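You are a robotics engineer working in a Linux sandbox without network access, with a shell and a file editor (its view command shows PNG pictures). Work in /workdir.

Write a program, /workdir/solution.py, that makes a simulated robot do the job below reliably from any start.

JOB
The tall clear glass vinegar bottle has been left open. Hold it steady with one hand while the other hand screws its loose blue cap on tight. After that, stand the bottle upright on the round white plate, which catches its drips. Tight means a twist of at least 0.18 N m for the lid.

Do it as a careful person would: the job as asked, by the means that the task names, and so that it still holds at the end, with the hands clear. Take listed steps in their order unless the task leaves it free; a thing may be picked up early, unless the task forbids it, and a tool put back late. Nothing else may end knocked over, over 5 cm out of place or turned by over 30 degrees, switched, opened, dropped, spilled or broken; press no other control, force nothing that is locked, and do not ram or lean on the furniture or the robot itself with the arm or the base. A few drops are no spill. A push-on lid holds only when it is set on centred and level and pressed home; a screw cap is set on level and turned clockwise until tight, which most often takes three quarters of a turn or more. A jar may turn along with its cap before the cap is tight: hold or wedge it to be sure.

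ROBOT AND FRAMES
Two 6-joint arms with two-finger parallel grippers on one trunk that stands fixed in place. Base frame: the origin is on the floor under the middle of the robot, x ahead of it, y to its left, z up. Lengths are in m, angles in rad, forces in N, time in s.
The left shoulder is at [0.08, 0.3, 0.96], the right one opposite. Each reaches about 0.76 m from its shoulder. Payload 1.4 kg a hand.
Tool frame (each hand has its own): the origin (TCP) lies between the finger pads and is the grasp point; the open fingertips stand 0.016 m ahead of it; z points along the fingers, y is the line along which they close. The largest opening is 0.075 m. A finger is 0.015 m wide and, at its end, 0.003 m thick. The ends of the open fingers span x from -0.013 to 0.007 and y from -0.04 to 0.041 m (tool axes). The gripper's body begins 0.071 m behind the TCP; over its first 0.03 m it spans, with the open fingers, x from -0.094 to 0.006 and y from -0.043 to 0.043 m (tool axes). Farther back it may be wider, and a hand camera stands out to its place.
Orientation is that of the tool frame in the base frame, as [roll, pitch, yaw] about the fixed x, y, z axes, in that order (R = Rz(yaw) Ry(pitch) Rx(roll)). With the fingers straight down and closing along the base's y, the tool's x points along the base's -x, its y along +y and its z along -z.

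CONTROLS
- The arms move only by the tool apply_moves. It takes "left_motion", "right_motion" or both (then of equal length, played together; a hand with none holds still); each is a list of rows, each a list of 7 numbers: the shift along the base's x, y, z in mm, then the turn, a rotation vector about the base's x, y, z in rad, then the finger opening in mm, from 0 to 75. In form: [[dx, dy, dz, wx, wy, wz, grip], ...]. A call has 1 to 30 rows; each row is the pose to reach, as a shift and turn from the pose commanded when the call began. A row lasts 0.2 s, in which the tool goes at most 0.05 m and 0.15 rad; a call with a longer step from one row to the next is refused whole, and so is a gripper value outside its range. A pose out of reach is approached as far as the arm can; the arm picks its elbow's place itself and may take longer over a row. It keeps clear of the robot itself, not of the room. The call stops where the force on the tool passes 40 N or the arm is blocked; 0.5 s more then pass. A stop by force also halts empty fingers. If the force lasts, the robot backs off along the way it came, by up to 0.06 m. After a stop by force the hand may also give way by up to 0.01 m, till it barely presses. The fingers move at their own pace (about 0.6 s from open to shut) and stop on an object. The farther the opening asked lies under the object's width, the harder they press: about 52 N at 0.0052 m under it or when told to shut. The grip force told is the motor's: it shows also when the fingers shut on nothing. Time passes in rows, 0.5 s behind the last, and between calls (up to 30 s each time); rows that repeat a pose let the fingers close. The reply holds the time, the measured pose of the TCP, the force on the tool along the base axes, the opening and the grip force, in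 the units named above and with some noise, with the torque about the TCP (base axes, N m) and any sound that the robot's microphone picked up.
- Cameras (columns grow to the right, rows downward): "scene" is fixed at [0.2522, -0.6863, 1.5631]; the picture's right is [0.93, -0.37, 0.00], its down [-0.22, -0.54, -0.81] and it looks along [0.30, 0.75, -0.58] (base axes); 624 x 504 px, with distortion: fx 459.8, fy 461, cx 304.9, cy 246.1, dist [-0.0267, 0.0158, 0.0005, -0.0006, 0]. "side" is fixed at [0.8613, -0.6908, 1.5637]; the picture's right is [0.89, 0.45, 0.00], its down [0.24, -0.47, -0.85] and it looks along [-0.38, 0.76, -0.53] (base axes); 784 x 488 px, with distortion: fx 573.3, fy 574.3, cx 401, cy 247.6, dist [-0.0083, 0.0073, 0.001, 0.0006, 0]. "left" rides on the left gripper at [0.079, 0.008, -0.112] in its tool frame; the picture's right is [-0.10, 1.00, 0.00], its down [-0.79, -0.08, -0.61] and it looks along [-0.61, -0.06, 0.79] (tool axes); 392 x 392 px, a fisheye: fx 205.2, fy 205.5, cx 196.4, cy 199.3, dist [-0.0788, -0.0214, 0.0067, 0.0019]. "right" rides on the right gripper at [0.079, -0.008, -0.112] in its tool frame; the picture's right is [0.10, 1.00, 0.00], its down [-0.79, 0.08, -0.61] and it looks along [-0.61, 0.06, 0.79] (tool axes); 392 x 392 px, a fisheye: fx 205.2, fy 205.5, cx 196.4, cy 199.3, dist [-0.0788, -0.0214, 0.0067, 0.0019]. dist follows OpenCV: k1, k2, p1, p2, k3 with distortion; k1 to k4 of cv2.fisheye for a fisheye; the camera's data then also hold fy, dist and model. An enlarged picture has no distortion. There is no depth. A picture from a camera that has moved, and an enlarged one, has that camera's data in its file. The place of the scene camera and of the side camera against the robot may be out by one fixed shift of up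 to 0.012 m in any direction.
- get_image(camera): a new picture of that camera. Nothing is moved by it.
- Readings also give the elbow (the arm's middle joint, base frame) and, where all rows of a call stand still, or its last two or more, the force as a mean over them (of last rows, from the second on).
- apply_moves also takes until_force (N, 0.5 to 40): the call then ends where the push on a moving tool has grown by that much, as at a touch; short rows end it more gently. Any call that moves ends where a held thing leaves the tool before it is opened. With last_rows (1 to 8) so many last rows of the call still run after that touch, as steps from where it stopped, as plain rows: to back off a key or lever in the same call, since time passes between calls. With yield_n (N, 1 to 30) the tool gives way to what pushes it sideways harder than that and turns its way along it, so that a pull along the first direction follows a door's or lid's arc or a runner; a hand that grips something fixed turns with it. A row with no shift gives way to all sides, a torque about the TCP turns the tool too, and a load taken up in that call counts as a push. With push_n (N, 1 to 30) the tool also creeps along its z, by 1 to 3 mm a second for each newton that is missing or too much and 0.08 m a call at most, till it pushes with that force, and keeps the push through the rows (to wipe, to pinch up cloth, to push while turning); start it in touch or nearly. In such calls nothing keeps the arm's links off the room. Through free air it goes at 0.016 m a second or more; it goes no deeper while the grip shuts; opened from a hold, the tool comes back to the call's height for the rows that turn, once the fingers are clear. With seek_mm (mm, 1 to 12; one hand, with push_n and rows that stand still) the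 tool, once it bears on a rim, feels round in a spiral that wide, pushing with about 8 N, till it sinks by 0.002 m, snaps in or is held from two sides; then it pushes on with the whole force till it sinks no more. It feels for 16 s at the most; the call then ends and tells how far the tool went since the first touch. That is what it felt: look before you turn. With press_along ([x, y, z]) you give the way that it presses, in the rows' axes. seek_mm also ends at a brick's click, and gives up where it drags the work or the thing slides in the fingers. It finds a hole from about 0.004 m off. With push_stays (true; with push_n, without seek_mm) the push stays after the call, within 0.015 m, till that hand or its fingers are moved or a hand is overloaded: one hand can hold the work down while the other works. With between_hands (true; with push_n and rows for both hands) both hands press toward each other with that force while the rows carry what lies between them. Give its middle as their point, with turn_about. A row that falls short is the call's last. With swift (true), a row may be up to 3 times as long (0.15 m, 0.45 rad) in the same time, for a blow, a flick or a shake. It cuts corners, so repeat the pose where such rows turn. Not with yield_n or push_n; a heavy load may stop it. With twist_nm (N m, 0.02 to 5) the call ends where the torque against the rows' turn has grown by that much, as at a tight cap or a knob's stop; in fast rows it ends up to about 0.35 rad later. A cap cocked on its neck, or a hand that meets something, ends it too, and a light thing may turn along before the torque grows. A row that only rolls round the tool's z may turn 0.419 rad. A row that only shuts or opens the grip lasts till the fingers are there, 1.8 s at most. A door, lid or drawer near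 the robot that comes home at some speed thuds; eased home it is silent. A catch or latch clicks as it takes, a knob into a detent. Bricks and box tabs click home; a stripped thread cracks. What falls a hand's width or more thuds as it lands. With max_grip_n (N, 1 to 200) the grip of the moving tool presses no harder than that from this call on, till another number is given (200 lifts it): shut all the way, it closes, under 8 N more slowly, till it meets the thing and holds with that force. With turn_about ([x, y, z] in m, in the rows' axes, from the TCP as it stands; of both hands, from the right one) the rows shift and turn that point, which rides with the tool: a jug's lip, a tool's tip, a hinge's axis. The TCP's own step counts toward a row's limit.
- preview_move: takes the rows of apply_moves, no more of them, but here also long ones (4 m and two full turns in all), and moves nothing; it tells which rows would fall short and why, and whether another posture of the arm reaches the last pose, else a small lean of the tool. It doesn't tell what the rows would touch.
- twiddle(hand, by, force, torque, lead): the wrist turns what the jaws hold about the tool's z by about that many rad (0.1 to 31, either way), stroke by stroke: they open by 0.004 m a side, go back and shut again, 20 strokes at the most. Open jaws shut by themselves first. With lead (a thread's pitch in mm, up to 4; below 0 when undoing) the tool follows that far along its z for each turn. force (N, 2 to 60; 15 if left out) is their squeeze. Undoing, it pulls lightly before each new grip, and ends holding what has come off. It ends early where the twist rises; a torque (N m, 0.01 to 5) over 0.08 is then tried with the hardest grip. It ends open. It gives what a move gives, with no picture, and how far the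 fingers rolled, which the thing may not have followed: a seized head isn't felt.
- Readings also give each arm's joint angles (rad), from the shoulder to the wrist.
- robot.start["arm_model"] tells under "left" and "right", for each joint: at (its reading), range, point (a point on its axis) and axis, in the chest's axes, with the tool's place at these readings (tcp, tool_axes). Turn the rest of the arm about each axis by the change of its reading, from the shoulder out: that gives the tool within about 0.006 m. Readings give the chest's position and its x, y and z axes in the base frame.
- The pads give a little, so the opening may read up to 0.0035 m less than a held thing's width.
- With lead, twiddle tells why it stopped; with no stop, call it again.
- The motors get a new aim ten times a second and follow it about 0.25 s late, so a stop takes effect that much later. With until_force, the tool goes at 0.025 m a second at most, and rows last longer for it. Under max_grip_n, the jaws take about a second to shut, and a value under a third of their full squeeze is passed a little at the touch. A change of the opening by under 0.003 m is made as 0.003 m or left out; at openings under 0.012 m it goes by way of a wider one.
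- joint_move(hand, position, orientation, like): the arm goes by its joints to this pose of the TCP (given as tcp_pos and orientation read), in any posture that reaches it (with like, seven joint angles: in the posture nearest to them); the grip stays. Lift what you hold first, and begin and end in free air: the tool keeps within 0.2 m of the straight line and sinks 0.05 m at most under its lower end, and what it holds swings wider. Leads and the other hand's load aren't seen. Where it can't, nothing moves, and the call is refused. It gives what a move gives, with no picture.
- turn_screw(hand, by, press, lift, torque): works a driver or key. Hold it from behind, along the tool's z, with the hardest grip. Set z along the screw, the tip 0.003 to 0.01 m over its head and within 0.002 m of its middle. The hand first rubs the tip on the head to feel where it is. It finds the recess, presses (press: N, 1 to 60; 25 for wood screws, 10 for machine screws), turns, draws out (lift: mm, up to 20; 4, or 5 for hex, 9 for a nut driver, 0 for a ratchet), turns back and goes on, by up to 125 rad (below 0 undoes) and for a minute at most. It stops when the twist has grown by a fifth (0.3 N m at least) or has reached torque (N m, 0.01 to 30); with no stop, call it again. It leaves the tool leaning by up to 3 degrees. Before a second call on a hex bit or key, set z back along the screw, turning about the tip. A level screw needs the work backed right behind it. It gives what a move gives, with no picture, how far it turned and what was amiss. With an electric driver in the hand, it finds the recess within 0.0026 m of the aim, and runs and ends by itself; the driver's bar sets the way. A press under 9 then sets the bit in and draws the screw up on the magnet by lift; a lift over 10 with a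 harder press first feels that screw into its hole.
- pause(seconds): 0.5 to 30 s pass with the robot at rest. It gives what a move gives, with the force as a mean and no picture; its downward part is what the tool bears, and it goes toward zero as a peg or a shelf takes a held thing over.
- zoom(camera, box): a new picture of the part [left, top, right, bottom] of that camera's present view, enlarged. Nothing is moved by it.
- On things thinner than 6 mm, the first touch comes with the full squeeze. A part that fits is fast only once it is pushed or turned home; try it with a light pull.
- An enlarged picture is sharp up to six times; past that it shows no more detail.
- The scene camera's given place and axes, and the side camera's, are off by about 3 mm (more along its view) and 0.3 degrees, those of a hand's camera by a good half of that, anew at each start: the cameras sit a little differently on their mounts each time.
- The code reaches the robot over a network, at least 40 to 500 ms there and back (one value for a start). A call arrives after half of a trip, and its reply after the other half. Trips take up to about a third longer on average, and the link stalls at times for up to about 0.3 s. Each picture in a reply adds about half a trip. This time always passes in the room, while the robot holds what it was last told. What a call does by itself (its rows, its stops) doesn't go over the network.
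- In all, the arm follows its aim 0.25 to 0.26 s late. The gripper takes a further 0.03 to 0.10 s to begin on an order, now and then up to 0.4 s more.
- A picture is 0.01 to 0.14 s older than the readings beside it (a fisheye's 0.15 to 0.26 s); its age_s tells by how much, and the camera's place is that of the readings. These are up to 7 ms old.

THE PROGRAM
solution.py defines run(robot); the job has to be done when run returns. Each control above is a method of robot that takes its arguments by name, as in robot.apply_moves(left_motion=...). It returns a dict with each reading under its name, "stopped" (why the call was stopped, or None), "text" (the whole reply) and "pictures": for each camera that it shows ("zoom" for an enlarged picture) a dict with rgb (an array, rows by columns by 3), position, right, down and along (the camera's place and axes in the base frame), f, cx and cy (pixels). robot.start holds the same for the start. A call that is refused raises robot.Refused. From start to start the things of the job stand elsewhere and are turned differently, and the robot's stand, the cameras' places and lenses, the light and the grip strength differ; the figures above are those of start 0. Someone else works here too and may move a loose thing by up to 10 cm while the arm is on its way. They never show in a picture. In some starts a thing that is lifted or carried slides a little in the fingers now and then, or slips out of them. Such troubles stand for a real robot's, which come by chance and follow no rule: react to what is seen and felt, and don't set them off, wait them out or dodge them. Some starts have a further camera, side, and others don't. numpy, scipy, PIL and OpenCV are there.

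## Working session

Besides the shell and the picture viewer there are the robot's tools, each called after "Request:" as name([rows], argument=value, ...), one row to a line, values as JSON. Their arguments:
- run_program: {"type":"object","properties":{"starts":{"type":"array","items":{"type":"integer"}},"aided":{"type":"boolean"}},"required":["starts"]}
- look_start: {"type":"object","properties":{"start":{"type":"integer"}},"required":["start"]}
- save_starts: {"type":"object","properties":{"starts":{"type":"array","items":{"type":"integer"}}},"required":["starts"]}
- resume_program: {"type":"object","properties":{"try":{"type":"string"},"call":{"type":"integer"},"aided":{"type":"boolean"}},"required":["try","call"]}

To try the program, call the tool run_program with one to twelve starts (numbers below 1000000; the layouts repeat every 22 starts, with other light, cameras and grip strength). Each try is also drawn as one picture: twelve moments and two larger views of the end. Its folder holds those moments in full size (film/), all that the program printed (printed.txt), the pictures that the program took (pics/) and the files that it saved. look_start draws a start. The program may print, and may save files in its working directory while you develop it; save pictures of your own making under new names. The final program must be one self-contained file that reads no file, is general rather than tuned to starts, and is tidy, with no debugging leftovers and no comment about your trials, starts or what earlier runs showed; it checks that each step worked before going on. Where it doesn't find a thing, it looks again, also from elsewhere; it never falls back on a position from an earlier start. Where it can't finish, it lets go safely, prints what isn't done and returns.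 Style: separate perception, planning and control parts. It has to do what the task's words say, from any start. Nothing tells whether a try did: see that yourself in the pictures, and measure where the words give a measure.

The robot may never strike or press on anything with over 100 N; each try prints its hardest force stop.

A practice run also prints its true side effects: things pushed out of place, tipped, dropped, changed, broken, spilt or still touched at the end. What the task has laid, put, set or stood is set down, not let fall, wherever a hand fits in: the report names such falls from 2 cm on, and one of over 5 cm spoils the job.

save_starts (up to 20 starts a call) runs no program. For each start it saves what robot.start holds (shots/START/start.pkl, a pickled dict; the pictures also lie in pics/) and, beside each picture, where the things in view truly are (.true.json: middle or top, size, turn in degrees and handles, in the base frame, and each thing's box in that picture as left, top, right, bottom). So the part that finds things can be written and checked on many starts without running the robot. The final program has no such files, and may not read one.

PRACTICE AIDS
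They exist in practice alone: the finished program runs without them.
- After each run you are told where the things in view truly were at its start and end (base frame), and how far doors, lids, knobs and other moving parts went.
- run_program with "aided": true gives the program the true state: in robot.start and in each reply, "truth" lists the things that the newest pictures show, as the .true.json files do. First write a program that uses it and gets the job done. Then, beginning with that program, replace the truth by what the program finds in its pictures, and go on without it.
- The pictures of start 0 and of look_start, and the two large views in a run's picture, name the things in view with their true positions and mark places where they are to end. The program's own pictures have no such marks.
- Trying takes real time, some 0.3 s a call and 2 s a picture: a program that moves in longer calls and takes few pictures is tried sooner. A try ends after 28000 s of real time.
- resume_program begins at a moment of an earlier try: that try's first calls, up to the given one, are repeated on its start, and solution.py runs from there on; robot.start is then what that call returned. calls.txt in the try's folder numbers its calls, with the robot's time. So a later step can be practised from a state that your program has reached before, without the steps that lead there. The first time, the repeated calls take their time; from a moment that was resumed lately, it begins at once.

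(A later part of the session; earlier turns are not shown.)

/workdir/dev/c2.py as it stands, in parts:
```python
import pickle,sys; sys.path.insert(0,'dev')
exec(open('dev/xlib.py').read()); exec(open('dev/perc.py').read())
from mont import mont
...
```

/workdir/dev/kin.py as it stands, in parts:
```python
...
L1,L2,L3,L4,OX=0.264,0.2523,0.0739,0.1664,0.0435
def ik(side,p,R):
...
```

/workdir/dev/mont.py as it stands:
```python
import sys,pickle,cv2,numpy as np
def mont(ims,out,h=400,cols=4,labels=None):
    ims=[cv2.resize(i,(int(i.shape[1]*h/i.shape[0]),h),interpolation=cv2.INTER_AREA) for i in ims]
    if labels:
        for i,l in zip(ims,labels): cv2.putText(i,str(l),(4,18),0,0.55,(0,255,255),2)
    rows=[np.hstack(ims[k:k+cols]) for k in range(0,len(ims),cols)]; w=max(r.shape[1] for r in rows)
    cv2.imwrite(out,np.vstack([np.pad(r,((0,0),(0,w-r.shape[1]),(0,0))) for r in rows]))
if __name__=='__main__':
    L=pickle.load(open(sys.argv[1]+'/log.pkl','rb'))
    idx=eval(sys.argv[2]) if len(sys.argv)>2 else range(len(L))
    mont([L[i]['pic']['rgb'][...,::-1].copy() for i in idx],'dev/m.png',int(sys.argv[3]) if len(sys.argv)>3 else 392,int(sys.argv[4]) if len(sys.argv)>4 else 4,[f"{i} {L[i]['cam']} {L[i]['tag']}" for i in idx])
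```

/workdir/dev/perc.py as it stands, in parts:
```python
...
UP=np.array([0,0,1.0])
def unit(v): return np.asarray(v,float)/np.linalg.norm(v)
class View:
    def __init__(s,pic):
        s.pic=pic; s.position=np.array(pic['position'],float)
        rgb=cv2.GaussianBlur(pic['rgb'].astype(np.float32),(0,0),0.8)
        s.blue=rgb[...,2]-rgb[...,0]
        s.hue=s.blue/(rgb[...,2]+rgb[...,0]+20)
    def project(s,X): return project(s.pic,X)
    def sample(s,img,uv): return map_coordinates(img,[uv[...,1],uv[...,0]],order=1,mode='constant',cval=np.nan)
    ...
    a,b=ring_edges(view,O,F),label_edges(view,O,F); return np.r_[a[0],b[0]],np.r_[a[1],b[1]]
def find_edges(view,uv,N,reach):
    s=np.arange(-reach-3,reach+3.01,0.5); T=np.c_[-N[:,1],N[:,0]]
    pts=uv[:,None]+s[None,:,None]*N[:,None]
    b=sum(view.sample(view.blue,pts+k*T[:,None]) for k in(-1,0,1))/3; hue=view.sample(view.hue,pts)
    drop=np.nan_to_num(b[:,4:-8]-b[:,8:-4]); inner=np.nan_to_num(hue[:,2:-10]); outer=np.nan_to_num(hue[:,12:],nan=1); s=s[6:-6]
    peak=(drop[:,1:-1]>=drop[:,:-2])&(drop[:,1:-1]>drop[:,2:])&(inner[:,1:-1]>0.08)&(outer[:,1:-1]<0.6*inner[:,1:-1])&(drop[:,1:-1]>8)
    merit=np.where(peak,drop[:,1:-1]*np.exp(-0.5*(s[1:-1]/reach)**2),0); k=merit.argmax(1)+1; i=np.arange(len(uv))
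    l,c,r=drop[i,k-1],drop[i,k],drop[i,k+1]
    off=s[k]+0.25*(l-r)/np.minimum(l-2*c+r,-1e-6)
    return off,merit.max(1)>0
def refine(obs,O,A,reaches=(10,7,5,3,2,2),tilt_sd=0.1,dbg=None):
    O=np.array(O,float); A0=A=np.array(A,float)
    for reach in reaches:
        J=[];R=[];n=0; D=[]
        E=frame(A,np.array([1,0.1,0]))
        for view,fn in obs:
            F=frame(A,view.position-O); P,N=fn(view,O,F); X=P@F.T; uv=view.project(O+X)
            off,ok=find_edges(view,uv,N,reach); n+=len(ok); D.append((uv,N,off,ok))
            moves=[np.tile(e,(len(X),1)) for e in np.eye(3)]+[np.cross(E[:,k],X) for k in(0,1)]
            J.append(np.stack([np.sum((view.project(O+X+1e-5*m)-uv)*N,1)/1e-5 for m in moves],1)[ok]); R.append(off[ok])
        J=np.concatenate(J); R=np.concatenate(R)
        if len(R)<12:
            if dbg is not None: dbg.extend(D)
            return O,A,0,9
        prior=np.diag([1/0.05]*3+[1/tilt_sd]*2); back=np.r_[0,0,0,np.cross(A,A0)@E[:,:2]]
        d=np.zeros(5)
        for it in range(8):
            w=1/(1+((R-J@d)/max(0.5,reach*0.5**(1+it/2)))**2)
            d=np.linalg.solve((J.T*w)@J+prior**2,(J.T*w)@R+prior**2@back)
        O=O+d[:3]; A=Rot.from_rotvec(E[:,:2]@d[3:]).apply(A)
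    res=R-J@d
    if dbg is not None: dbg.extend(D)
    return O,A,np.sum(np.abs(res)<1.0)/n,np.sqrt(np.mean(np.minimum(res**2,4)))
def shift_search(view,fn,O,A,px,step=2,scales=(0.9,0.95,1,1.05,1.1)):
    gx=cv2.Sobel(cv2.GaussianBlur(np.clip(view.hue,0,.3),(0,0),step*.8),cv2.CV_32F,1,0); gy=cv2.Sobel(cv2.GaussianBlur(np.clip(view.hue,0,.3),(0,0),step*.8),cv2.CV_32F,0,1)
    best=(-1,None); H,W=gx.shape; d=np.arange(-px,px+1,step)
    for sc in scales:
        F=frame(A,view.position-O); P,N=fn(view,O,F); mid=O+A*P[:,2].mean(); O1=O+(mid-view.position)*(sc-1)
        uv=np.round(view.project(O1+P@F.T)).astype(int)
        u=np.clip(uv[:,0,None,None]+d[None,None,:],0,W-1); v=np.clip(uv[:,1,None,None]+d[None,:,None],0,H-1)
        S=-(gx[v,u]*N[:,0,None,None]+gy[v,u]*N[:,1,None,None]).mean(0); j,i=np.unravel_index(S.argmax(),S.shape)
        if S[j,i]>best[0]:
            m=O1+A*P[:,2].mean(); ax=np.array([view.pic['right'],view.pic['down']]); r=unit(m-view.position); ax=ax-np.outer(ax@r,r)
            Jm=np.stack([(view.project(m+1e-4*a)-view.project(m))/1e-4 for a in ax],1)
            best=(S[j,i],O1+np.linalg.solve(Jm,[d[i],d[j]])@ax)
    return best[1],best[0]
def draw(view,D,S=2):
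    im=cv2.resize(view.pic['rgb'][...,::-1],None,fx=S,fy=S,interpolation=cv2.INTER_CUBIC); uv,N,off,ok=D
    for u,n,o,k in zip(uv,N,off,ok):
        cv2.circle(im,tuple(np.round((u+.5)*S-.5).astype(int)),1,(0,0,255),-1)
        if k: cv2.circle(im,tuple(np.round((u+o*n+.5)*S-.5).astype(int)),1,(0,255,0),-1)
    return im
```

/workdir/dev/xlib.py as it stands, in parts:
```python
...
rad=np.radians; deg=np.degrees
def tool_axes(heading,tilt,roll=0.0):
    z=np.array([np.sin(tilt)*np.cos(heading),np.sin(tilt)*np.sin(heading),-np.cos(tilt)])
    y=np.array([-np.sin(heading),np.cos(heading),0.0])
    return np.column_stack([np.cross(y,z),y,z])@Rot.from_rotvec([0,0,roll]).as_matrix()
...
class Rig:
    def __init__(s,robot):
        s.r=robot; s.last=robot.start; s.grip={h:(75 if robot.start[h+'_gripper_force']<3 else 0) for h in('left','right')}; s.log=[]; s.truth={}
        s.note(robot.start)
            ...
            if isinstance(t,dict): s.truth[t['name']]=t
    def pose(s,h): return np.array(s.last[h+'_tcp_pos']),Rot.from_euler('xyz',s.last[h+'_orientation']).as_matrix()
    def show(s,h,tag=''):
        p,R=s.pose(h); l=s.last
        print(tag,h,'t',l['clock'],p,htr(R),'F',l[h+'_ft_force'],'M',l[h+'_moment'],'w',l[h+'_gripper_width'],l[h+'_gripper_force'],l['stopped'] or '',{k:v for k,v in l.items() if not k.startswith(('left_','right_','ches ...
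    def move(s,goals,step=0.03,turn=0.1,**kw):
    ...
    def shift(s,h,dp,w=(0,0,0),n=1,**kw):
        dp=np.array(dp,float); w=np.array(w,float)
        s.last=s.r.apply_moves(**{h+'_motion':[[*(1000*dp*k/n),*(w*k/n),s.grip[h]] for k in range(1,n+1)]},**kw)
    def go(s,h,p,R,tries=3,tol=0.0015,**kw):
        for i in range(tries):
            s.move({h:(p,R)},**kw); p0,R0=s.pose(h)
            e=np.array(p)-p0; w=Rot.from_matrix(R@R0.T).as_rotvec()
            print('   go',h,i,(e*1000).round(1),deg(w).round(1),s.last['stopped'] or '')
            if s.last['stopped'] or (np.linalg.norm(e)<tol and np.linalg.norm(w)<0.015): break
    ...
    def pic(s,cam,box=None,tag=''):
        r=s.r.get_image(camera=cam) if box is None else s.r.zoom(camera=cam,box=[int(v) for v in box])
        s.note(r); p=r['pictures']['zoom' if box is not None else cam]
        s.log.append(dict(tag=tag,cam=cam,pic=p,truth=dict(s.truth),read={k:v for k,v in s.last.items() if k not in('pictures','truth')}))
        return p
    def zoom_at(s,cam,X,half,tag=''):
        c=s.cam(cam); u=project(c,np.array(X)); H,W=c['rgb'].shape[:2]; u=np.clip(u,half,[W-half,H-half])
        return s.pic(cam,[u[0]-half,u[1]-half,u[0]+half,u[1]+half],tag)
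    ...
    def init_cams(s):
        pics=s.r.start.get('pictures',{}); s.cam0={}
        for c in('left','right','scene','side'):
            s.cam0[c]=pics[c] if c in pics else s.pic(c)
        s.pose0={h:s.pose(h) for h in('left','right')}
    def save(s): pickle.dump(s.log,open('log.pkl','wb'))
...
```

View /workdir/dev/m.png

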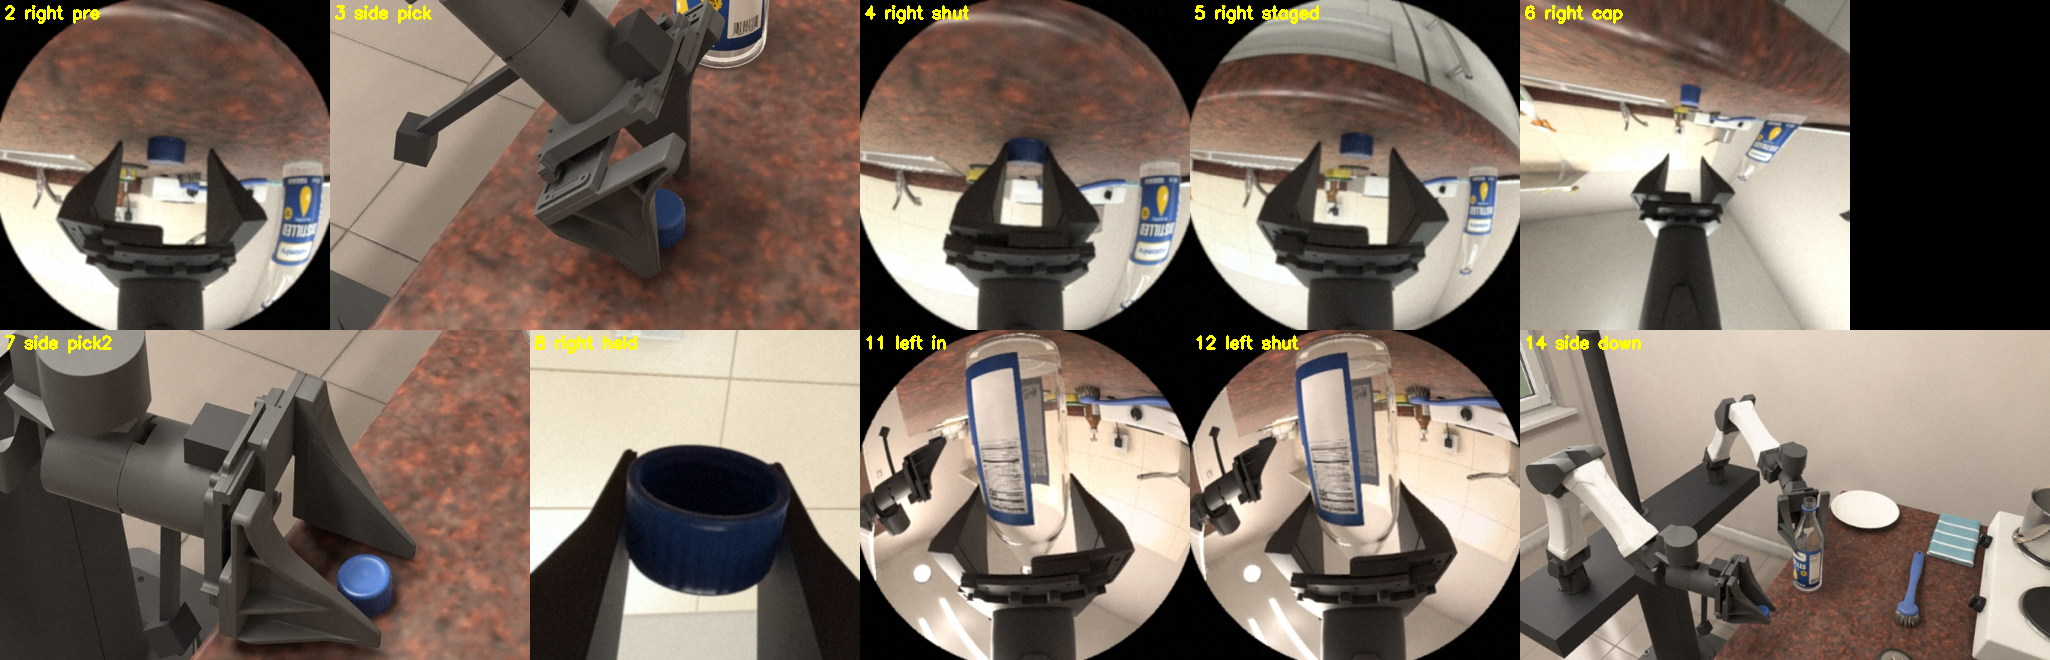

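```bash
cd /workdir; python3 - <<'E'
s=open('dev/perc.py').read()
a=s.index('def find_edges'); b=s.index('def refine')
s=s[:a]+'''def find_edges(view,uv,N,reach):
    s=np.arange(-reach-4,reach+4.01,0.5); T=np.c_[-N[:,1],N[:,0]]
    pts=(uv[:,None]+s[None,:,None]*N[:,None]).astype(np.float32)
    col=sum(view.colours(pts+k*T[:,None].astype(np.float32)) for k in(-1,0,1))/3
    step=np.nan_to_num(col[:,10:-6]-col[:,6:-10]); drop=np.sqrt(np.sum(step**2,-1)+2*(step[...,2]-step[...,0])**2)
    hue=blueness(col); inner=np.nan_to_num(hue[:,2:-14]); outer=np.nan_to_num(hue[:,14:-2],nan=1); s=s[8:-8]
    ok=(inner>0.05)&(outer<0.6*inner)&(drop>10)
    peak=(drop[:,1:-1]>=drop[:,:-2])&(drop[:,1:-1]>drop[:,2:])&ok[:,1:-1]
    merit=np.where(peak,drop[:,1:-1]*np.exp(-0.5*(s[1:-1]/reach)**2),0); k=merit.argmax(1)+1; i=np.arange(len(uv))
    l,c,r=drop[i,k-1],drop[i,k],drop[i,k+1]
    off=s[k]+0.25*(l-r)/np.minimum(l-2*c+r,-1e-6)
    return off,merit.max(1)>0
'''+s[b:]
s=s.replace('''        s.blue=rgb[...,2]-rgb[...,0]
        s.hue=s.blue/(rgb[...,2]+rgb[...,0]+20)
''','''        s.rgb=rgb; s.hue=blueness(rgb)
    def colours(s,uv): return cv2.remap(s.rgb,uv[...,0],uv[...,1],cv2.INTER_LINEAR,borderValue=(np.nan,)*3)
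''').replace("class View","def blueness(c): return (c[...,2]-c[...,0])/(c[...,2]+c[...,0]+20)\nclass View")
s=s.replace("scales=(0.9,0.95,1,1.05,1.1)","scales=np.arange(0.88,1.13,0.03)")
s+='''
def crop(v,D,S=3,m=.65):
    im=draw(v,D,S); c=(D[0].mean(0)*S).astype(int); h=int(np.ptp(D[0],axis=0).max()*S*m)
    return np.pad(im,((2*h,2*h),(2*h,2*h),(0,0)))[max(0,c[1]+h):c[1]+3*h,max(0,c[0]+h):c[0]+3*h]
'''
open('dev/perc.py','w').write(s)
E
cat > dev/c4.py <<'E'
import pickle,sys; sys.path.insert(0,'dev')
exec(open('dev/xlib.py').read()); exec(open('dev/perc.py').read())
from mont import mont
L4=pickle.load(open('runs/004_start0/log.pkl','rb'));L6=pickle.load(open('runs/006_start0/log.pkl','rb'))
B=np.array([0.607,-0.009,0.91]); C=np.array([0.64,-0.18,0.91])
ims=[]
for e,O0,fn,z in [(L6[8],np.array([.597,-.262,.981]),cap_edges,0),(L6[1],C,cap_edges,0),(L4[9],B,ring_edges,.2125),(L4[12],B,ring_edges,.2125)]:
    v=View(e['pic']); O,sc=shift_search(v,fn,O0,UP,90); D=[]
    O,A,q,rms=refine([(v,fn)],O,UP,dbg=D); P=O+A*z; P0=O0+UP*z
    print(e['cam'],fn.__name__,round(sc,3),((P-P0)*1000).round(1),deg(A[:2]).round(1),round(q,2),round(rms,2))
    ims.append(crop(v,D[0]))
mont(ims,'dev/m.png',400,4)
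E
python3 dev/c4.py
```

```text
right cap_edges 0.222 [-8.1 -0.3  0.2] [ 0.1 -1.2] 0.71 0.48
right cap_edges 0.27 [-1.1  4.6  2.4] [-1.6 -0.5] 0.56 0.58
left ring_edges 0.246 [  8.  -15.3  28.1] [-0.7 -1.5] 0.61 0.55
left ring_edges 0.19 [ 0.4 -2.4 12. ] [ 0.6 -1.6] 0 9
```

View /workdir/dev/m.png

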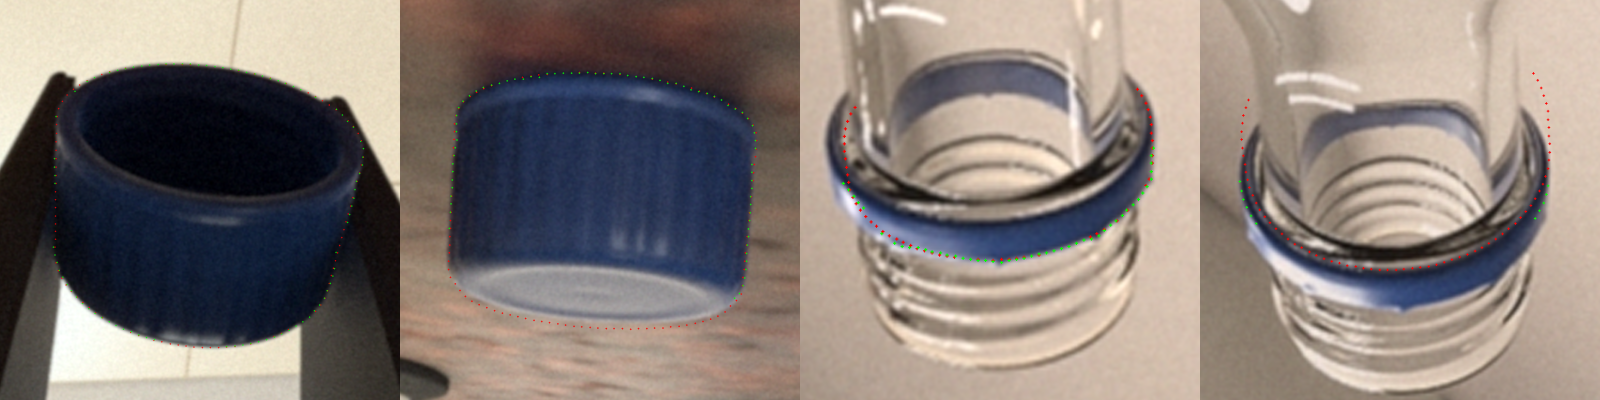

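```bash
cd /workdir; python3 - <<'E'
s=open('dev/xlib.py').read()
s=s.replace("s.last=robot.start; s.grip={h:(75 if robot.start[h+'_gripper_force']<3 else 0)","s.last=robot.start if 'left_tcp_pos' in robot.start else robot.pause(seconds=0.5); s.grip={h:(round(s.last[h+'_gripper_width']*1000) if s.last[h+'_gripper_force']<3 else 0)")
s=s.replace("l['stopped'] or '',{k","(l['stopped'] or '')[:70],{k").replace("not k.startswith(('left_','right_','chest',","not k.startswith(('stopped','left_','right_','chest',")
open('dev/xlib.py','w').write(s)
s=open('dev/e2.py').read()
open('dev/fitx.py','w').write(s[:s.index('def run')])
E
cat > dev/e3.py <<'E'
def run(robot):
    g=Rig(robot); g.init_cams()
    B=np.array(g.truth['vinegar bottle']['centre']); B[2]=0.91
    p,R=g.pose('right'); hold=np.array([0.0135,0.001,-0.008]); RR=tool_axes(rad(60),rad(85))
    g.go('right',(0.55,-0.2,1.17),tool_axes(rad(40),rad(85)),tries=1)
    g.go('right',B+[0,0,0.233+0.015]-RR@hold,RR,tries=2)
    def look():
        p,R=g.pose('right')
        v=View(g.zoom_at('right',B+[0,0,0.228],65,'both'))
        O,_=shift_search(v,cap_edges,p+R@hold,UP,20,scales=[1]); O,A,q,r=refine([(v,cap_edges)],O,UP)
        Ob,_=shift_search(v,ring_edges,B,UP,60); Ob,Ab,qb,rb=refine([(v,ring_edges)],Ob,UP)
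        top=Ob+Ab*0.233
        print('cap',O,deg(A[:2]).round(1),round(q,2),'top',top,deg(Ab[:2]).round(1),round(qb,2),'rel',(O-top)*1000,'hold',R.T@(O-p))
        b,l=g.truth['vinegar bottle'],g.truth['lid']; print('   truth',b['centre'],b['tilt'],b['yaw'],l['centre'],l['tilt'],l['yaw'])
        return O,A,top,Ab
    for k,h in enumerate((0.008,0.004)):
        O,A,top,Ab=look(); p,R=g.pose('right'); g.go('right',p+top+[0,0,h]-O,RR,tries=3,tol=0.001)
    look(); g.zoom_at('side',B+[0,0,0.23],40,'above')
    for k in range(5):
        g.shift('right',(0,0,-0.006),n=2); g.show('right','press')
    look(); g.zoom_at('side',B+[0,0,0.23],40,'pressed'); g.pic('left',[140,190,280,330],'pressed')
    g.save()
E
cat dev/xlib.py dev/perc.py dev/fitx.py dev/e3.py > solution.py
```

```text
(no output)
```

Request:
resume_program(try="runs/006_start0", call=49, aided=true)

```text
start 0: the program ran to its end; ended at 73 s after 23 calls; force stops 0; side effects: vinegar is still touched; vinegar/cap is still touched; picture: runs/007_start0/film.png
truly, at the start (base frame, m): vinegar bottle middle [0.607, -0.009, 1.026], turned -33.0 degrees; side plate middle [0.63, 0.262, 0.92], turned 33.0 degrees; lid middle [0.64, -0.18, 0.919], turned -90.0 degrees
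truly, at the end (base frame, m): vinegar bottle middle [0.6, -0.078, 1.027], turned -33.0 degrees; side plate middle [0.63, 0.262, 0.92], turned 33.0 degrees; lid middle [0.603, -0.074, 1.153], turned -39.0 degrees; dish brush middle [0.825, 0.02, 0.93], turned -86.0 degrees; sink plug middle [0.84, -0.2, 0.924], turned -90.0 degrees; right hot plate heat dial middle [0.958, -0.01, 0.953], turned to 210.0 degrees (shut 210.0, open 0.0); sponge middle [0.97, -0.215, 0.926]
truly, parts that move: right hot plate heat dial turns from 210 (shut) to 0 (open) degrees: 210 at the start, 210 to 210 on the way, 210 at the end; left hot plate heat dial turns from 210 (shut) to 0 (open) degrees: 210 at the start, 210 to 210 on the way, 210 at the end
   go right 0 [-2.4 -0.1  6.4] [-0.1 -1.   0.3] 
   go right 0 [  3.1   3.9 -10.1] [-0.5  1.2  0.4] 
   go right 1 [ 0.9 -0.9 -1.2] [-0.   0.2 -0.2] 
cap [ 0.5988 -0.076   1.1588] [ 0.2 -1.5] 0.58 top [ 0.5996 -0.0721  1.147 ] [ 0.4 -0.6] 0.74 rel [-0.8633 -3.9403 11.8123] hold [ 0.0138  0.0019 -0.0072]
   truth [0.6, -0.078, 1.027] 0 -33.0 [0.6, -0.079, 1.167] 0 -39.0
   go right 0 [ 1.2 -0.9 -0.7] [ 0.  -0.1 -0.6] 
   go right 1 [-0.2 -0.5  0.8] [ 0.2 -0.1 -0.2] 
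cap [ 0.5997 -0.0723  1.1548] [-0.2 -2.1] 0.66 top [ 0.5998 -0.0727  1.1476] [ 0.3 -0.6] 0.7 rel [-0.0934  0.3544  7.208 ] hold [ 0.0134  0.0017 -0.0079]
   truth [0.6, -0.078, 1.027] 0 -33.0 [0.601, -0.075, 1.163] 0 -39.0
   go right 0 [-1.6 -0.1  2.8] [ 0.3 -0.2  0.2] 
   go right 1 [-2.2 -0.2  3.3] [ 0.  -0.1  0.2] 
   go right 2 [-1.6 -0.9  4.2] [ 0.1 -0.3  0.2] 
cap [ 0.6016 -0.0721  1.1466] [ 1.3 -0.4] 0.55 top [ 0.5997 -0.0728  1.1482] [ 0.5 -0.4] 0.68 rel [ 1.8121  0.7391 -1.6397] hold [ 0.0142  0.0012 -0.0079]
   truth [0.6, -0.078, 1.027] 0 -33.0 [0.603, -0.075, 1.154] 0 -39.0
press right t 67.6 [ 0.6074 -0.0655  1.1577] [59.8 85.2 -0.2] F [10.6, 1.2, 4.2] M [-0.03, 0.08, 0.02] w 0.0299 19.3  
press right t 68.8 [ 0.6081 -0.0648  1.1579] [59.8 85.9 -0.9] F [6.6, 0.1, 4.0] M [-0.05, 0.06, 0.04] w 0.0299 19.9  
press right t 69.9 [ 0.6075 -0.0647  1.158 ] [59.7 86.6 -1.8] F [6.3, 0.7, 3.8] M [-0.01, 0.12, 0.06] w 0.0299 19.3  
press right t 71.0 [ 0.6074 -0.0647  1.1581] [59.6 87.3 -2.5] F [6.3, 1.4, 4.5] M [-0.03, 0.12, 0.03] w 0.0299 19.7  
press right t 72.1 [ 0.6076 -0.0647  1.1581] [59.6 87.9 -3.1] F [4.5, 0.2, 5.5] M [-0.04, 0.09, -0.02] w 0.0299 20.0  
cap [ 0.6022 -0.0717  1.1445] [-2.7 -0.8] 0.49 top [ 0.6003 -0.0725  1.1475] [ 0.6 -0.6] 0.64 rel [ 1.9152  0.796  -3.0334] hold [ 0.0139  0.0018 -0.0082]
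   truth [0.6, -0.078, 1.027] 0 -33.0 [0.603, -0.074, 1.153] 4 -39.0
```

```bash
cd /workdir; python3 dev/mont.py runs/007_start0 "range(3,10)" 392 4
```

```text
(no output)
```

View /workdir/dev/m.png

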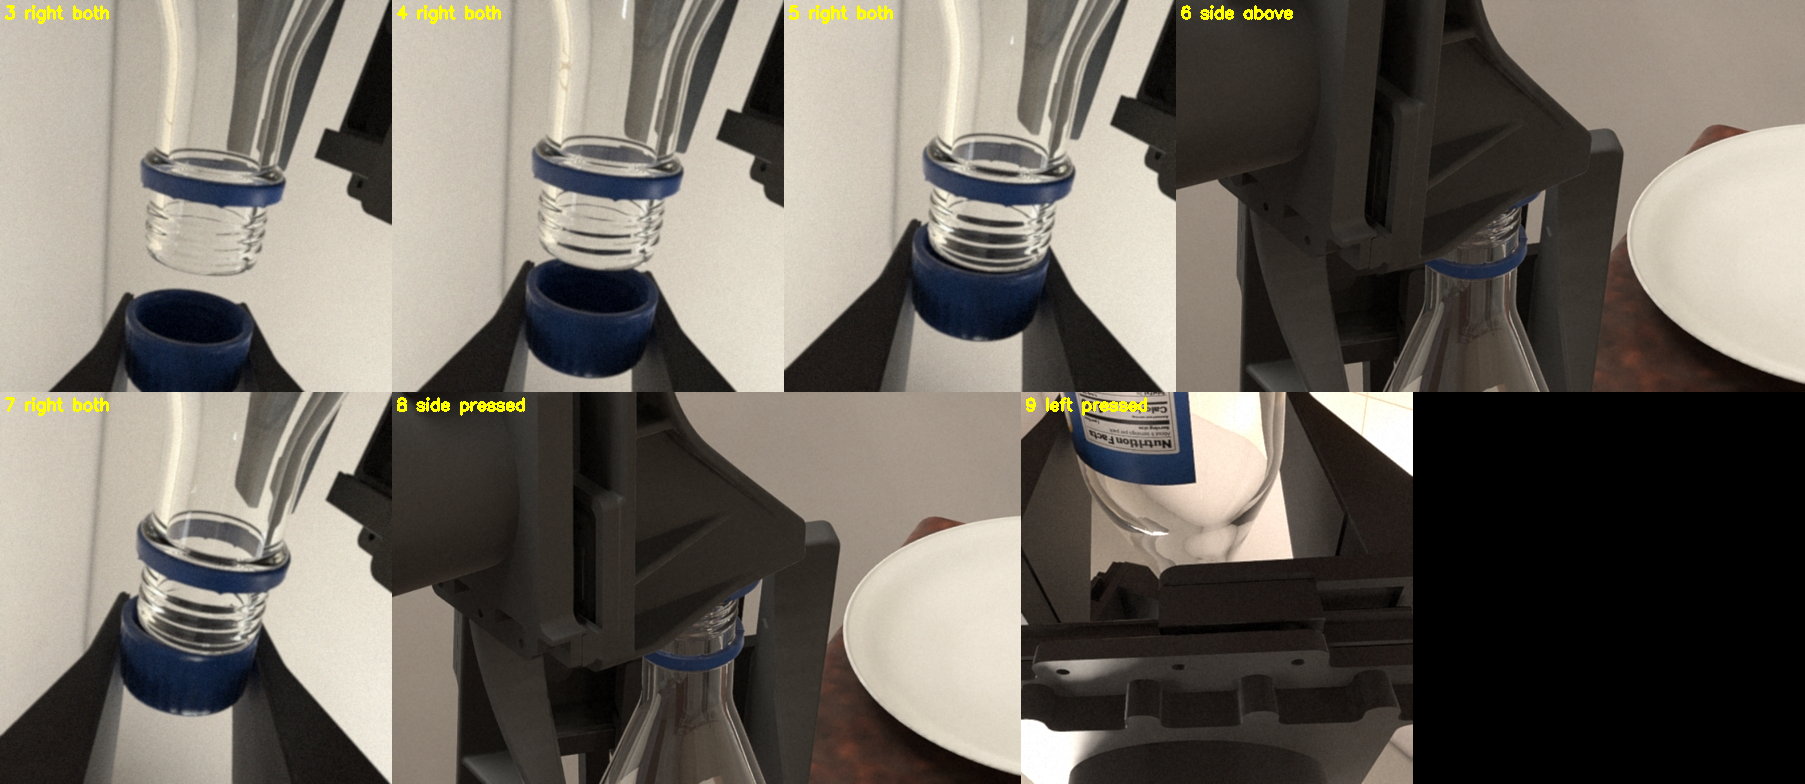

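```bash
cd /workdir; cat > dev/e4.py <<'E'
def run(robot):
    g=Rig(robot); rng=np.random.default_rng(1); H=('left','right'); rec=[]
    cmd={h:g.pose(h) for h in H}
    def to(goals,n):
        mo={}
        for h,(p,R) in goals.items():
            dp=p-cmd[h][0]; w=Rot.from_matrix(R@cmd[h][1].T).as_rotvec(); cmd[h]=(p,R)
            mo[h+'_motion']=[[*(1000*dp*k/n),*(w*k/n),75] for k in range(1,n+1)]
        g.last=robot.apply_moves(**mo); rec.append((dict(cmd),{k:v for k,v in g.last.items() if k not in('pictures','truth')},n))
    to({'left':(np.array((0.39,0.3,1.0)),tool_axes(0,rad(5))),'right':(np.array((0.39,-0.3,1.0)),tool_axes(0,rad(5)))},5)
    to({'left':(np.array((0.45,0.25,1.1)),tool_axes(rad(-20),rad(80))),'right':(np.array((0.45,-0.3,1.16)),tool_axes(rad(20),rad(85)))},14)
    P={'left':np.array((0.66,0.3,1.05)),'right':np.array((0.6,-0.28,1.15))}; R={'left':tool_axes(rad(-15),rad(80)),'right':tool_axes(rad(40),rad(85))}
    to({h:(P[h],R[h]) for h in H},10)
    for i in range(60):
        s=(0.02,0.01,0.004)[i%3]; d={h:rng.normal(size=3)*s*.6-0.2*(cmd[h][0]-P[h]) for h in H}
        to({h:(cmd[h][0]+d[h],Rot.from_rotvec(rng.normal(size=3)*s*1.5).as_matrix()@R[h]) for h in H},(2,5)[i//3%2])
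        if i%10==0:
            g.last=robot.pause(seconds=1.5); rec.append((dict(cmd),{k:v for k,v in g.last.items() if k not in('pictures','truth')},0))
    pickle.dump((rec,{k:v for k,v in robot.start.items() if k!='pictures'}),open('rec.pkl','wb'))
E
cat dev/xlib.py dev/e4.py > solution.py
```

```text
(no output)
```

Request:
run_program(starts=[0,1], aided=true)

```text
start 0: the program ran to its end; ended at 108 s after 69 calls; force stops 0; side effects: none; picture: runs/008_start0/film.png
truly, at the start (base frame, m): vinegar bottle middle [0.607, -0.009, 1.026], turned -33.0 degrees; side plate middle [0.63, 0.262, 0.92], turned 33.0 degrees; lid middle [0.64, -0.18, 0.919], turned -90.0 degrees
truly, at the end (base frame, m): vinegar bottle middle [0.607, -0.009, 1.026], turned -33.0 degrees; side plate middle [0.63, 0.262, 0.92], turned 33.0 degrees; lid middle [0.64, -0.18, 0.919], turned -90.0 degrees; dish cloth middle [0.887, 0.255, 0.916], its own corners [[0.832, 0.154, 0.913], [0.836, 0.154, 0.919], [0.838, 0.354, 0.919], [0.834, 0.354, 0.913]], 52% lying open; left hot plate heat dial middle [0.958, 0.22, 0.953], turned to 210.0 degrees (shut 210.0, open 0.0); sink plug middle [0.84, -0.2, 0.924], turned -90.0 degrees; dish brush middle [0.825, 0.02, 0.93], turned -86.0 degrees; tea towel middle [0.831, 0.42, 0.697], its own corners [[0.676, 0.409, 0.583], [0.971, 0.409, 0.576], [0.978, 0.429, 0.593], [0.684, 0.429, 0.588]], 6% lying open; sponge middle [0.97, -0.215, 0.926]; right hot plate heat dial middle [0.958, -0.01, 0.953], turned to 210.0 degrees (shut 210.0, open 0.0)
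truly, parts that move: left hot plate heat dial turns from 210 (shut) to 0 (open) degrees: 210 at the start, 210 to 210 on the way, 210 at the end; right hot plate heat dial turns from 210 (shut) to 0 (open) degrees: 210 at the start, 210 to 210 on the way, 210 at the end

start 1: the program ran to its end; ended at 98 s after 69 calls; force stops 0; side effects: none; picture: runs/008_start1/film.png
truly, at the start (base frame, m): vinegar bottle middle [0.685, -0.051, 1.026], turned 15.0 degrees; side plate middle [0.689, 0.167, 0.92], turned 27.0 degrees; lid middle [0.69, -0.18, 0.919], turned -90.0 degrees
truly, at the end (base frame, m): vinegar bottle middle [0.685, -0.051, 1.026], turned 15.0 degrees; side plate middle [0.689, 0.167, 0.92], turned 27.0 degrees; lid middle [0.69, -0.18, 0.919], turned -90.0 degrees; dish cloth middle [0.937, 0.255, 0.916], its own corners [[0.882, 0.154, 0.913], [0.886, 0.154, 0.919], [0.888, 0.354, 0.919], [0.884, 0.354, 0.913]], 52% lying open; sink plug middle [0.89, -0.2, 0.924], turned -90.0 degrees; left hot plate heat dial middle [1.008, 0.22, 0.953], turned to 210.0 degrees (shut 210.0, open 0.0); dish brush middle [0.875, 0.02, 0.93], turned -86.0 degrees; tea towel middle [0.881, 0.42, 0.697], its own corners [[0.726, 0.409, 0.583], [1.021, 0.409, 0.576], [1.028, 0.429, 0.593], [0.734, 0.429, 0.588]], 6% lying open
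truly, parts that move: left hot plate heat dial turns from 210 (shut) to 0 (open) degrees: 210 at the start, 210 to 210 on the way, 210 at the end; right hot plate heat dial turns from 210 (shut) to 0 (open) degrees: 210 at the start, 210 to 210 on the way, 210 at the end
```

```bash
cd /workdir; cat > dev/c5.py <<'E'
import pickle,sys; sys.path.insert(0,'dev')
from kin import *
import matplotlib; matplotlib.use('Agg'); import matplotlib.pyplot as plt
np.set_printoptions(precision=1,suppress=True,linewidth=200)
fig,ax=plt.subplots(4,6,figsize=(18,9))
for a,(st,h) in enumerate([(0,'left'),(0,'right'),(1,'left'),(1,'right')]):
    rec,s0=pickle.load(open(f'runs/008_start{st}/rec.pkl','rb'))
    qc=np.array([ik(h,*c[h])[1] for c,r,n in rec])[2:]
    qm=np.array([ik(h,np.array(r[h+'_tcp_pos']),Rot.from_euler('xyz',r[h+'_orientation']).as_matrix())[1] for c,r,n in rec])[2:]
    n=np.array([n for c,r,n in rec])[3:]
    lag=(qc-qm)[1:]*1000; dq=np.diff(qm,axis=0)*1000
    print(st,h,'creep',np.abs(dq[n==0]).mean(0), 'up',np.array([np.median(lag[dq[:,j]>3,j]) for j in range(6)]),'down',np.array([np.median(lag[dq[:,j]<-3,j]) for j in range(6)]))
    for j in range(6): ax[a,j].scatter(dq[:,j],lag[:,j],c=n,s=12); ax[a,j].grid()
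plt.tight_layout(); plt.savefig('dev/m.png',dpi=85)
E
python3 dev/c5.py
```

```text
Traceback (most recent call last):
  File "/workdir/dev/c5.py", line 3, in <module>
    import matplotlib; matplotlib.use('Agg'); import matplotlib.pyplot as plt
    ^^^^^^^^^^^^^^^^^
ModuleNotFoundError: No module named 'matplotlib'
```

View /workdir/dev/m.png

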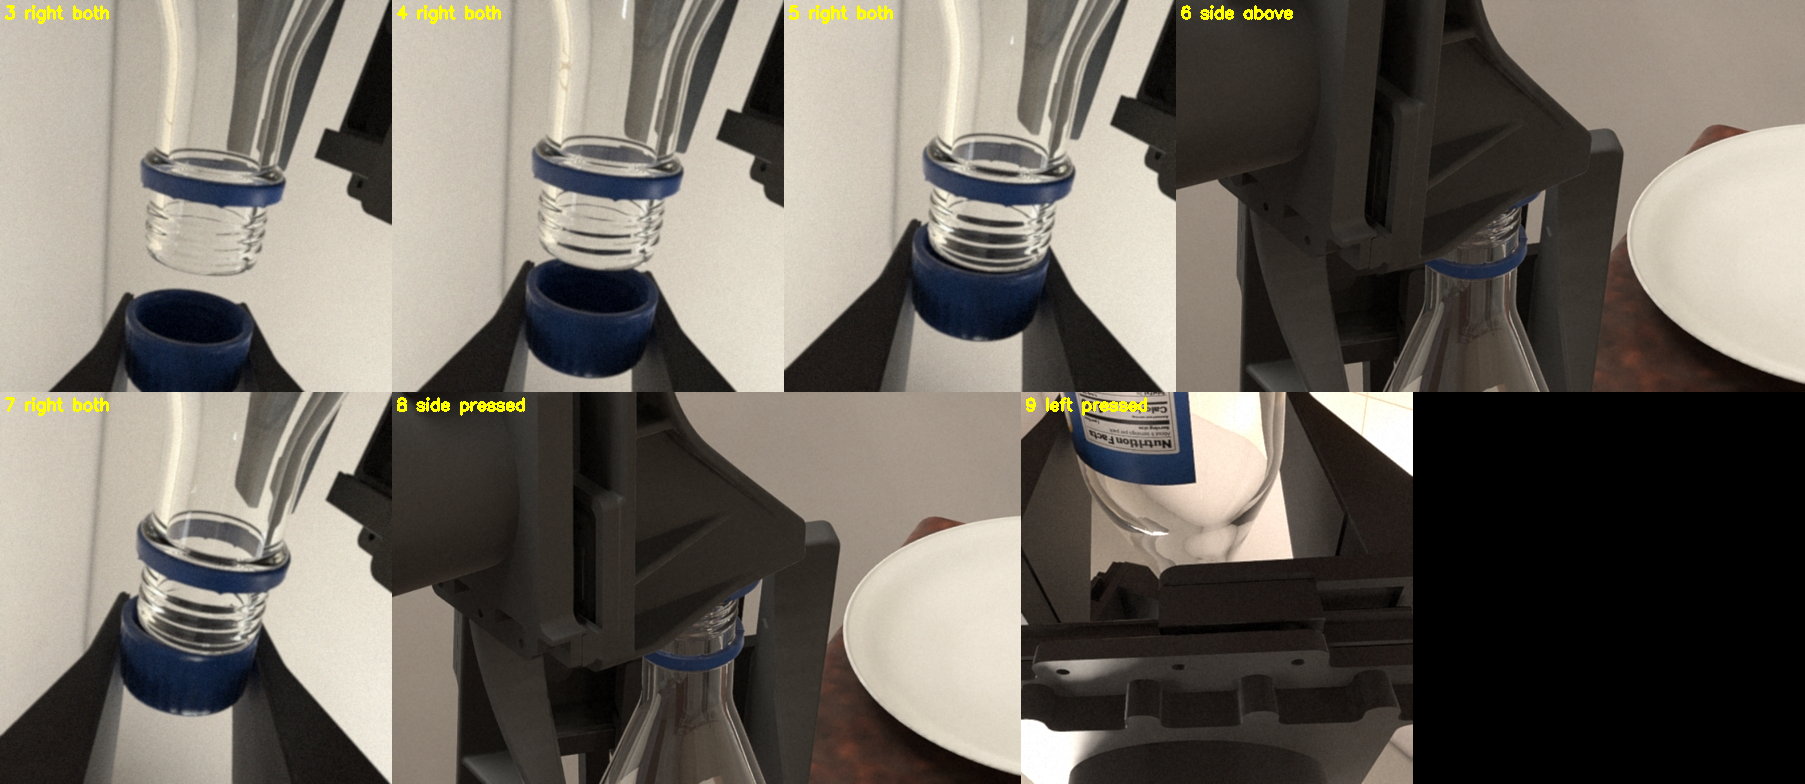

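```bash
cd /workdir; python3 - <<'E'
s=open('dev/c5.py').read()
s=s.replace("import matplotlib; matplotlib.use('Agg'); import matplotlib.pyplot as plt","import cv2").replace("fig,ax=plt.subplots(4,6,figsize=(18,9))","im=np.full((4*200,6*240,3),255,np.uint8)")
s=s[:s.index("    for j in range(6): ax")]+'''    for j in range(6):
        cx,cy=j*240+120,a*200+100
        for k in range(-3,4): cv2.line(im,(cx-110,cy+k*30),(cx+110,cy+k*30),(200,200,200) if k else (0,0,0))
        cv2.line(im,(cx,cy-95),(cx,cy+95),(0,0,0))
        for x,y,m in zip(dq[:,j],lag[:,j],n): cv2.circle(im,(int(cx+np.clip(x*2.5,-110,110)),int(cy-np.clip(y*3,-95,95))),2,{0:(0,160,0),2:(0,0,255),5:(255,0,0)}[m],-1)
cv2.imwrite('dev/m.png',im)
'''
open('dev/c5.py','w').write(s)
E
python3 dev/c5.py
```

```text
0 left creep [1.2 0.8 1.5 1.2 2.3 1.2] up [ 4.4 13.5  7.3  7.5  5.7  4.5] down [ -2.8 -16.5 -10.6 -10.   -6.5  -4.6]
0 right creep [0.3 0.5 1.4 2.  1.3 0.7] up [3.8 9.1 6.1 8.6 4.5 6.3] down [ -3.6 -11.9  -9.   -5.8  -4.6  -5.5]
1 left creep [0.7 0.5 1.2 1.2 1.8 0.4] up [ 4.2 11.6  7.8  8.8  4.3  4. ] down [ -3.8 -15.9  -9.2  -9.9  -6.8  -4.3]
1 right creep [0.3 0.7 0.8 1.1 1.  0.5] up [ 2.7 12.7  6.8  9.7  6.1  5.9] down [ -2.2 -14.6 -11.6  -6.   -4.3  -5.2]
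```

View /workdir/dev/m.png

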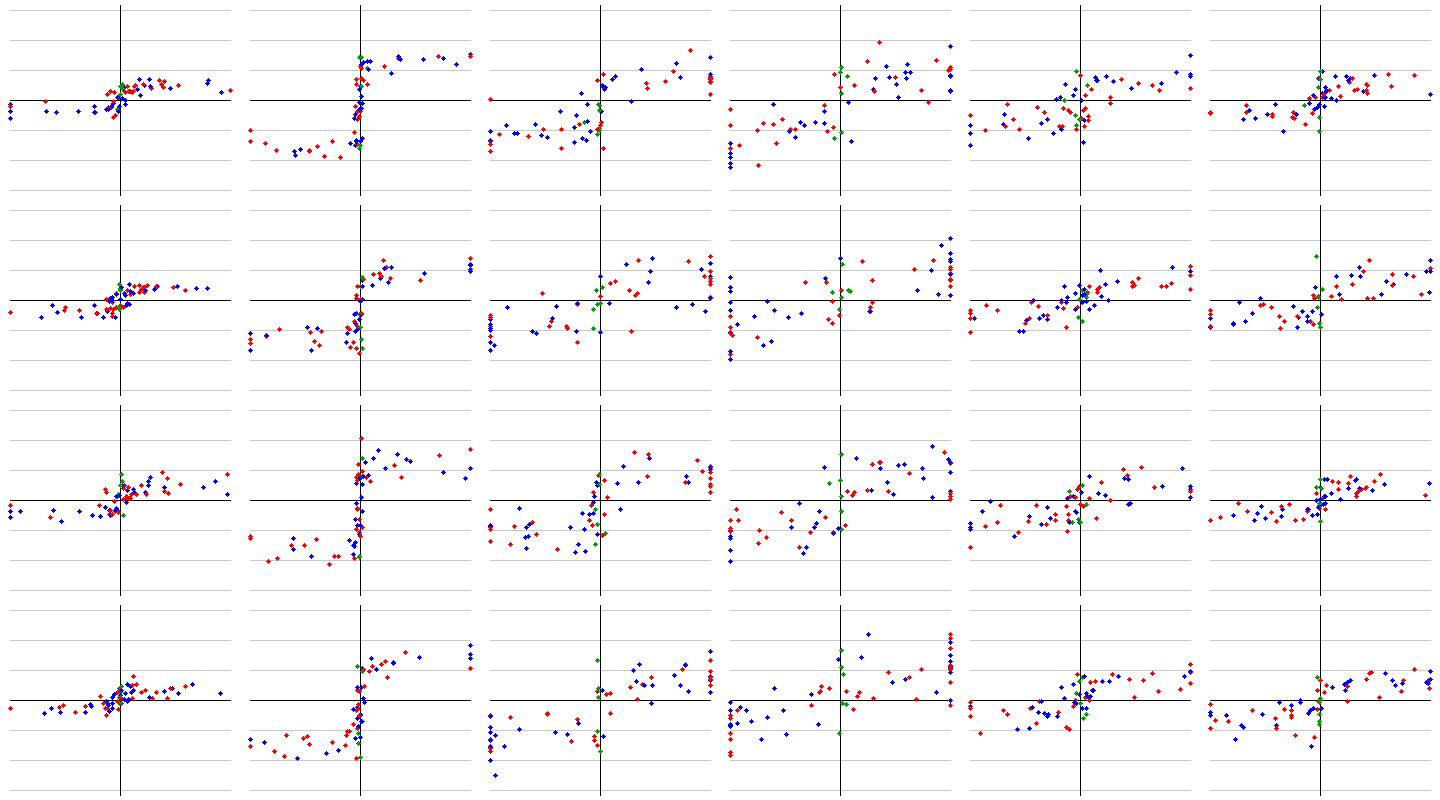

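```bash
cd /workdir; cat >> dev/kin.py <<'E'
def fk(side,q):
    b=np.array([0.06,0.3 if side=='left' else -0.3,0.96]); Z=np.array([0,0,1.])
    e=np.array([np.cos(q[0]),np.sin(q[0]),0]); n=np.array([-e[1],e[0],0]); d=lambda a:np.sin(a)*e+np.cos(a)*Z
    s=b+0.02*e; el=s+L1*d(q[1]); w=el+L2*d(q[1]+q[2]-0.2402); phi=q[1]+q[2]+q[3]; W=w+L3*d(phi)
    x0=d(phi+np.pi/2); z=np.cos(q[4])*d(phi)+np.sin(q[4])*n; x=Rot.from_rotvec(z*q[5]).apply(x0)
    p=W+L4*z+OX*x; R=np.column_stack([x,np.cross(z,x),z])
    J=np.array([np.r_[np.cross(a,p-o),a] for a,o in((Z,b),(n,s),(n,el),(n,w),(-x0,W),(z,W))]).T
    return p,R,J
E
cat > dev/c6.py <<'E'
import pickle,sys; sys.path.insert(0,'dev')
from kin import *
np.set_printoptions(precision=3,suppress=True,linewidth=200)
for a,(st,h) in enumerate([(0,'left'),(0,'right'),(1,'left'),(1,'right')]):
    rec,s0=pickle.load(open(f'runs/008_start{st}/rec.pkl','rb')); rec=rec[2:]
    qc=np.array([ik(h,*c[h])[1] for c,r,n in rec])
    qm=np.array([ik(h,np.array(r[h+'_tcp_pos']),Rot.from_euler('xyz',r[h+'_orientation']).as_matrix())[1] for c,r,n in rec])
    tau=np.array([-fk(h,q)[2].T@np.r_[r[h+'_ft_force'],r[h+'_moment']] for q,(c,r,n) in zip(qm,rec)]); lag=qc-qm
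    print(st,h,'fk err',np.abs(fk(h,qm[5])[0]-rec[5][1][h+'_tcp_pos']).max(),qm[5],rec[5][1][h+'_joint angles'])
    F=np.array([np.polyfit(lag[:,j],tau[:,j],1) for j in range(6)])
    print('   kp',F[:,0],'off',F[:,1],'res',(tau-lag*F[:,0]-F[:,1]).std(0))
    print('   wrench sd',np.std([np.r_[r[h+'_ft_force'],r[h+'_moment']] for c,r,n in rec],0))
E
python3 dev/c6.py
```

```text
0 left fk err 2.220446049250313e-16 [ 0.052  0.41   1.698 -0.363 -0.317  0.054] [-0.052, 0.41, 0.0, 1.696, -0.361, 1.253, -0.054]
   kp [ 79.612  39.972  95.083 -24.733  -6.841  -0.096] off [ 0.041 -0.237 -0.048 -0.195  0.034  0.016] res [0.416 0.546 0.587 0.43  0.269 0.084]
   wrench sd [4.627 0.878 1.368 0.034 0.073 0.051]
0 right fk err 2.220446049250313e-16 [-0.217  0.276  1.529 -0.108  0.896 -0.1  ] [-0.216, 0.276, 0.0, 1.527, -0.105, 0.675, -0.099]
   kp [ 49.044  13.144  99.814 -30.53  -11.368   5.354] off [ 0.09  -0.209 -0.02  -0.032  0.052  0.008] res [0.607 0.543 0.72  0.536 0.511 0.135]
   wrench sd [4.327 1.001 2.113 0.036 0.058 0.042]
1 left fk err 0.0 [ 0.054  0.406  1.702 -0.36  -0.316  0.058] [-0.054, 0.407, 0.0, 1.7, -0.358, 1.257, -0.058]
   kp [ 69.814  26.931  94.938 -34.56  -16.053   3.032] off [ 0.024 -0.082  0.108 -0.064 -0.018  0.01 ] res [0.404 0.572 0.63  0.396 0.256 0.081]
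   wrench sd [4.603 0.859 1.355 0.037 0.082 0.037]
1 right fk err 5.551115123125783e-17 [-0.216  0.273  1.536 -0.112  0.894 -0.102] [-0.216, 0.272, 0.0, 1.534, -0.112, 0.677, -0.101]
   kp [  7.953  12.566 101.463 -41.825  -2.504   7.585] off [ 0.093 -0.258  0.064  0.008  0.056  0.015] res [0.715 0.586 0.727 0.575 0.603 0.151]
   wrench sd [5.075 1.152 2.409 0.036 0.057 0.05 ]
```

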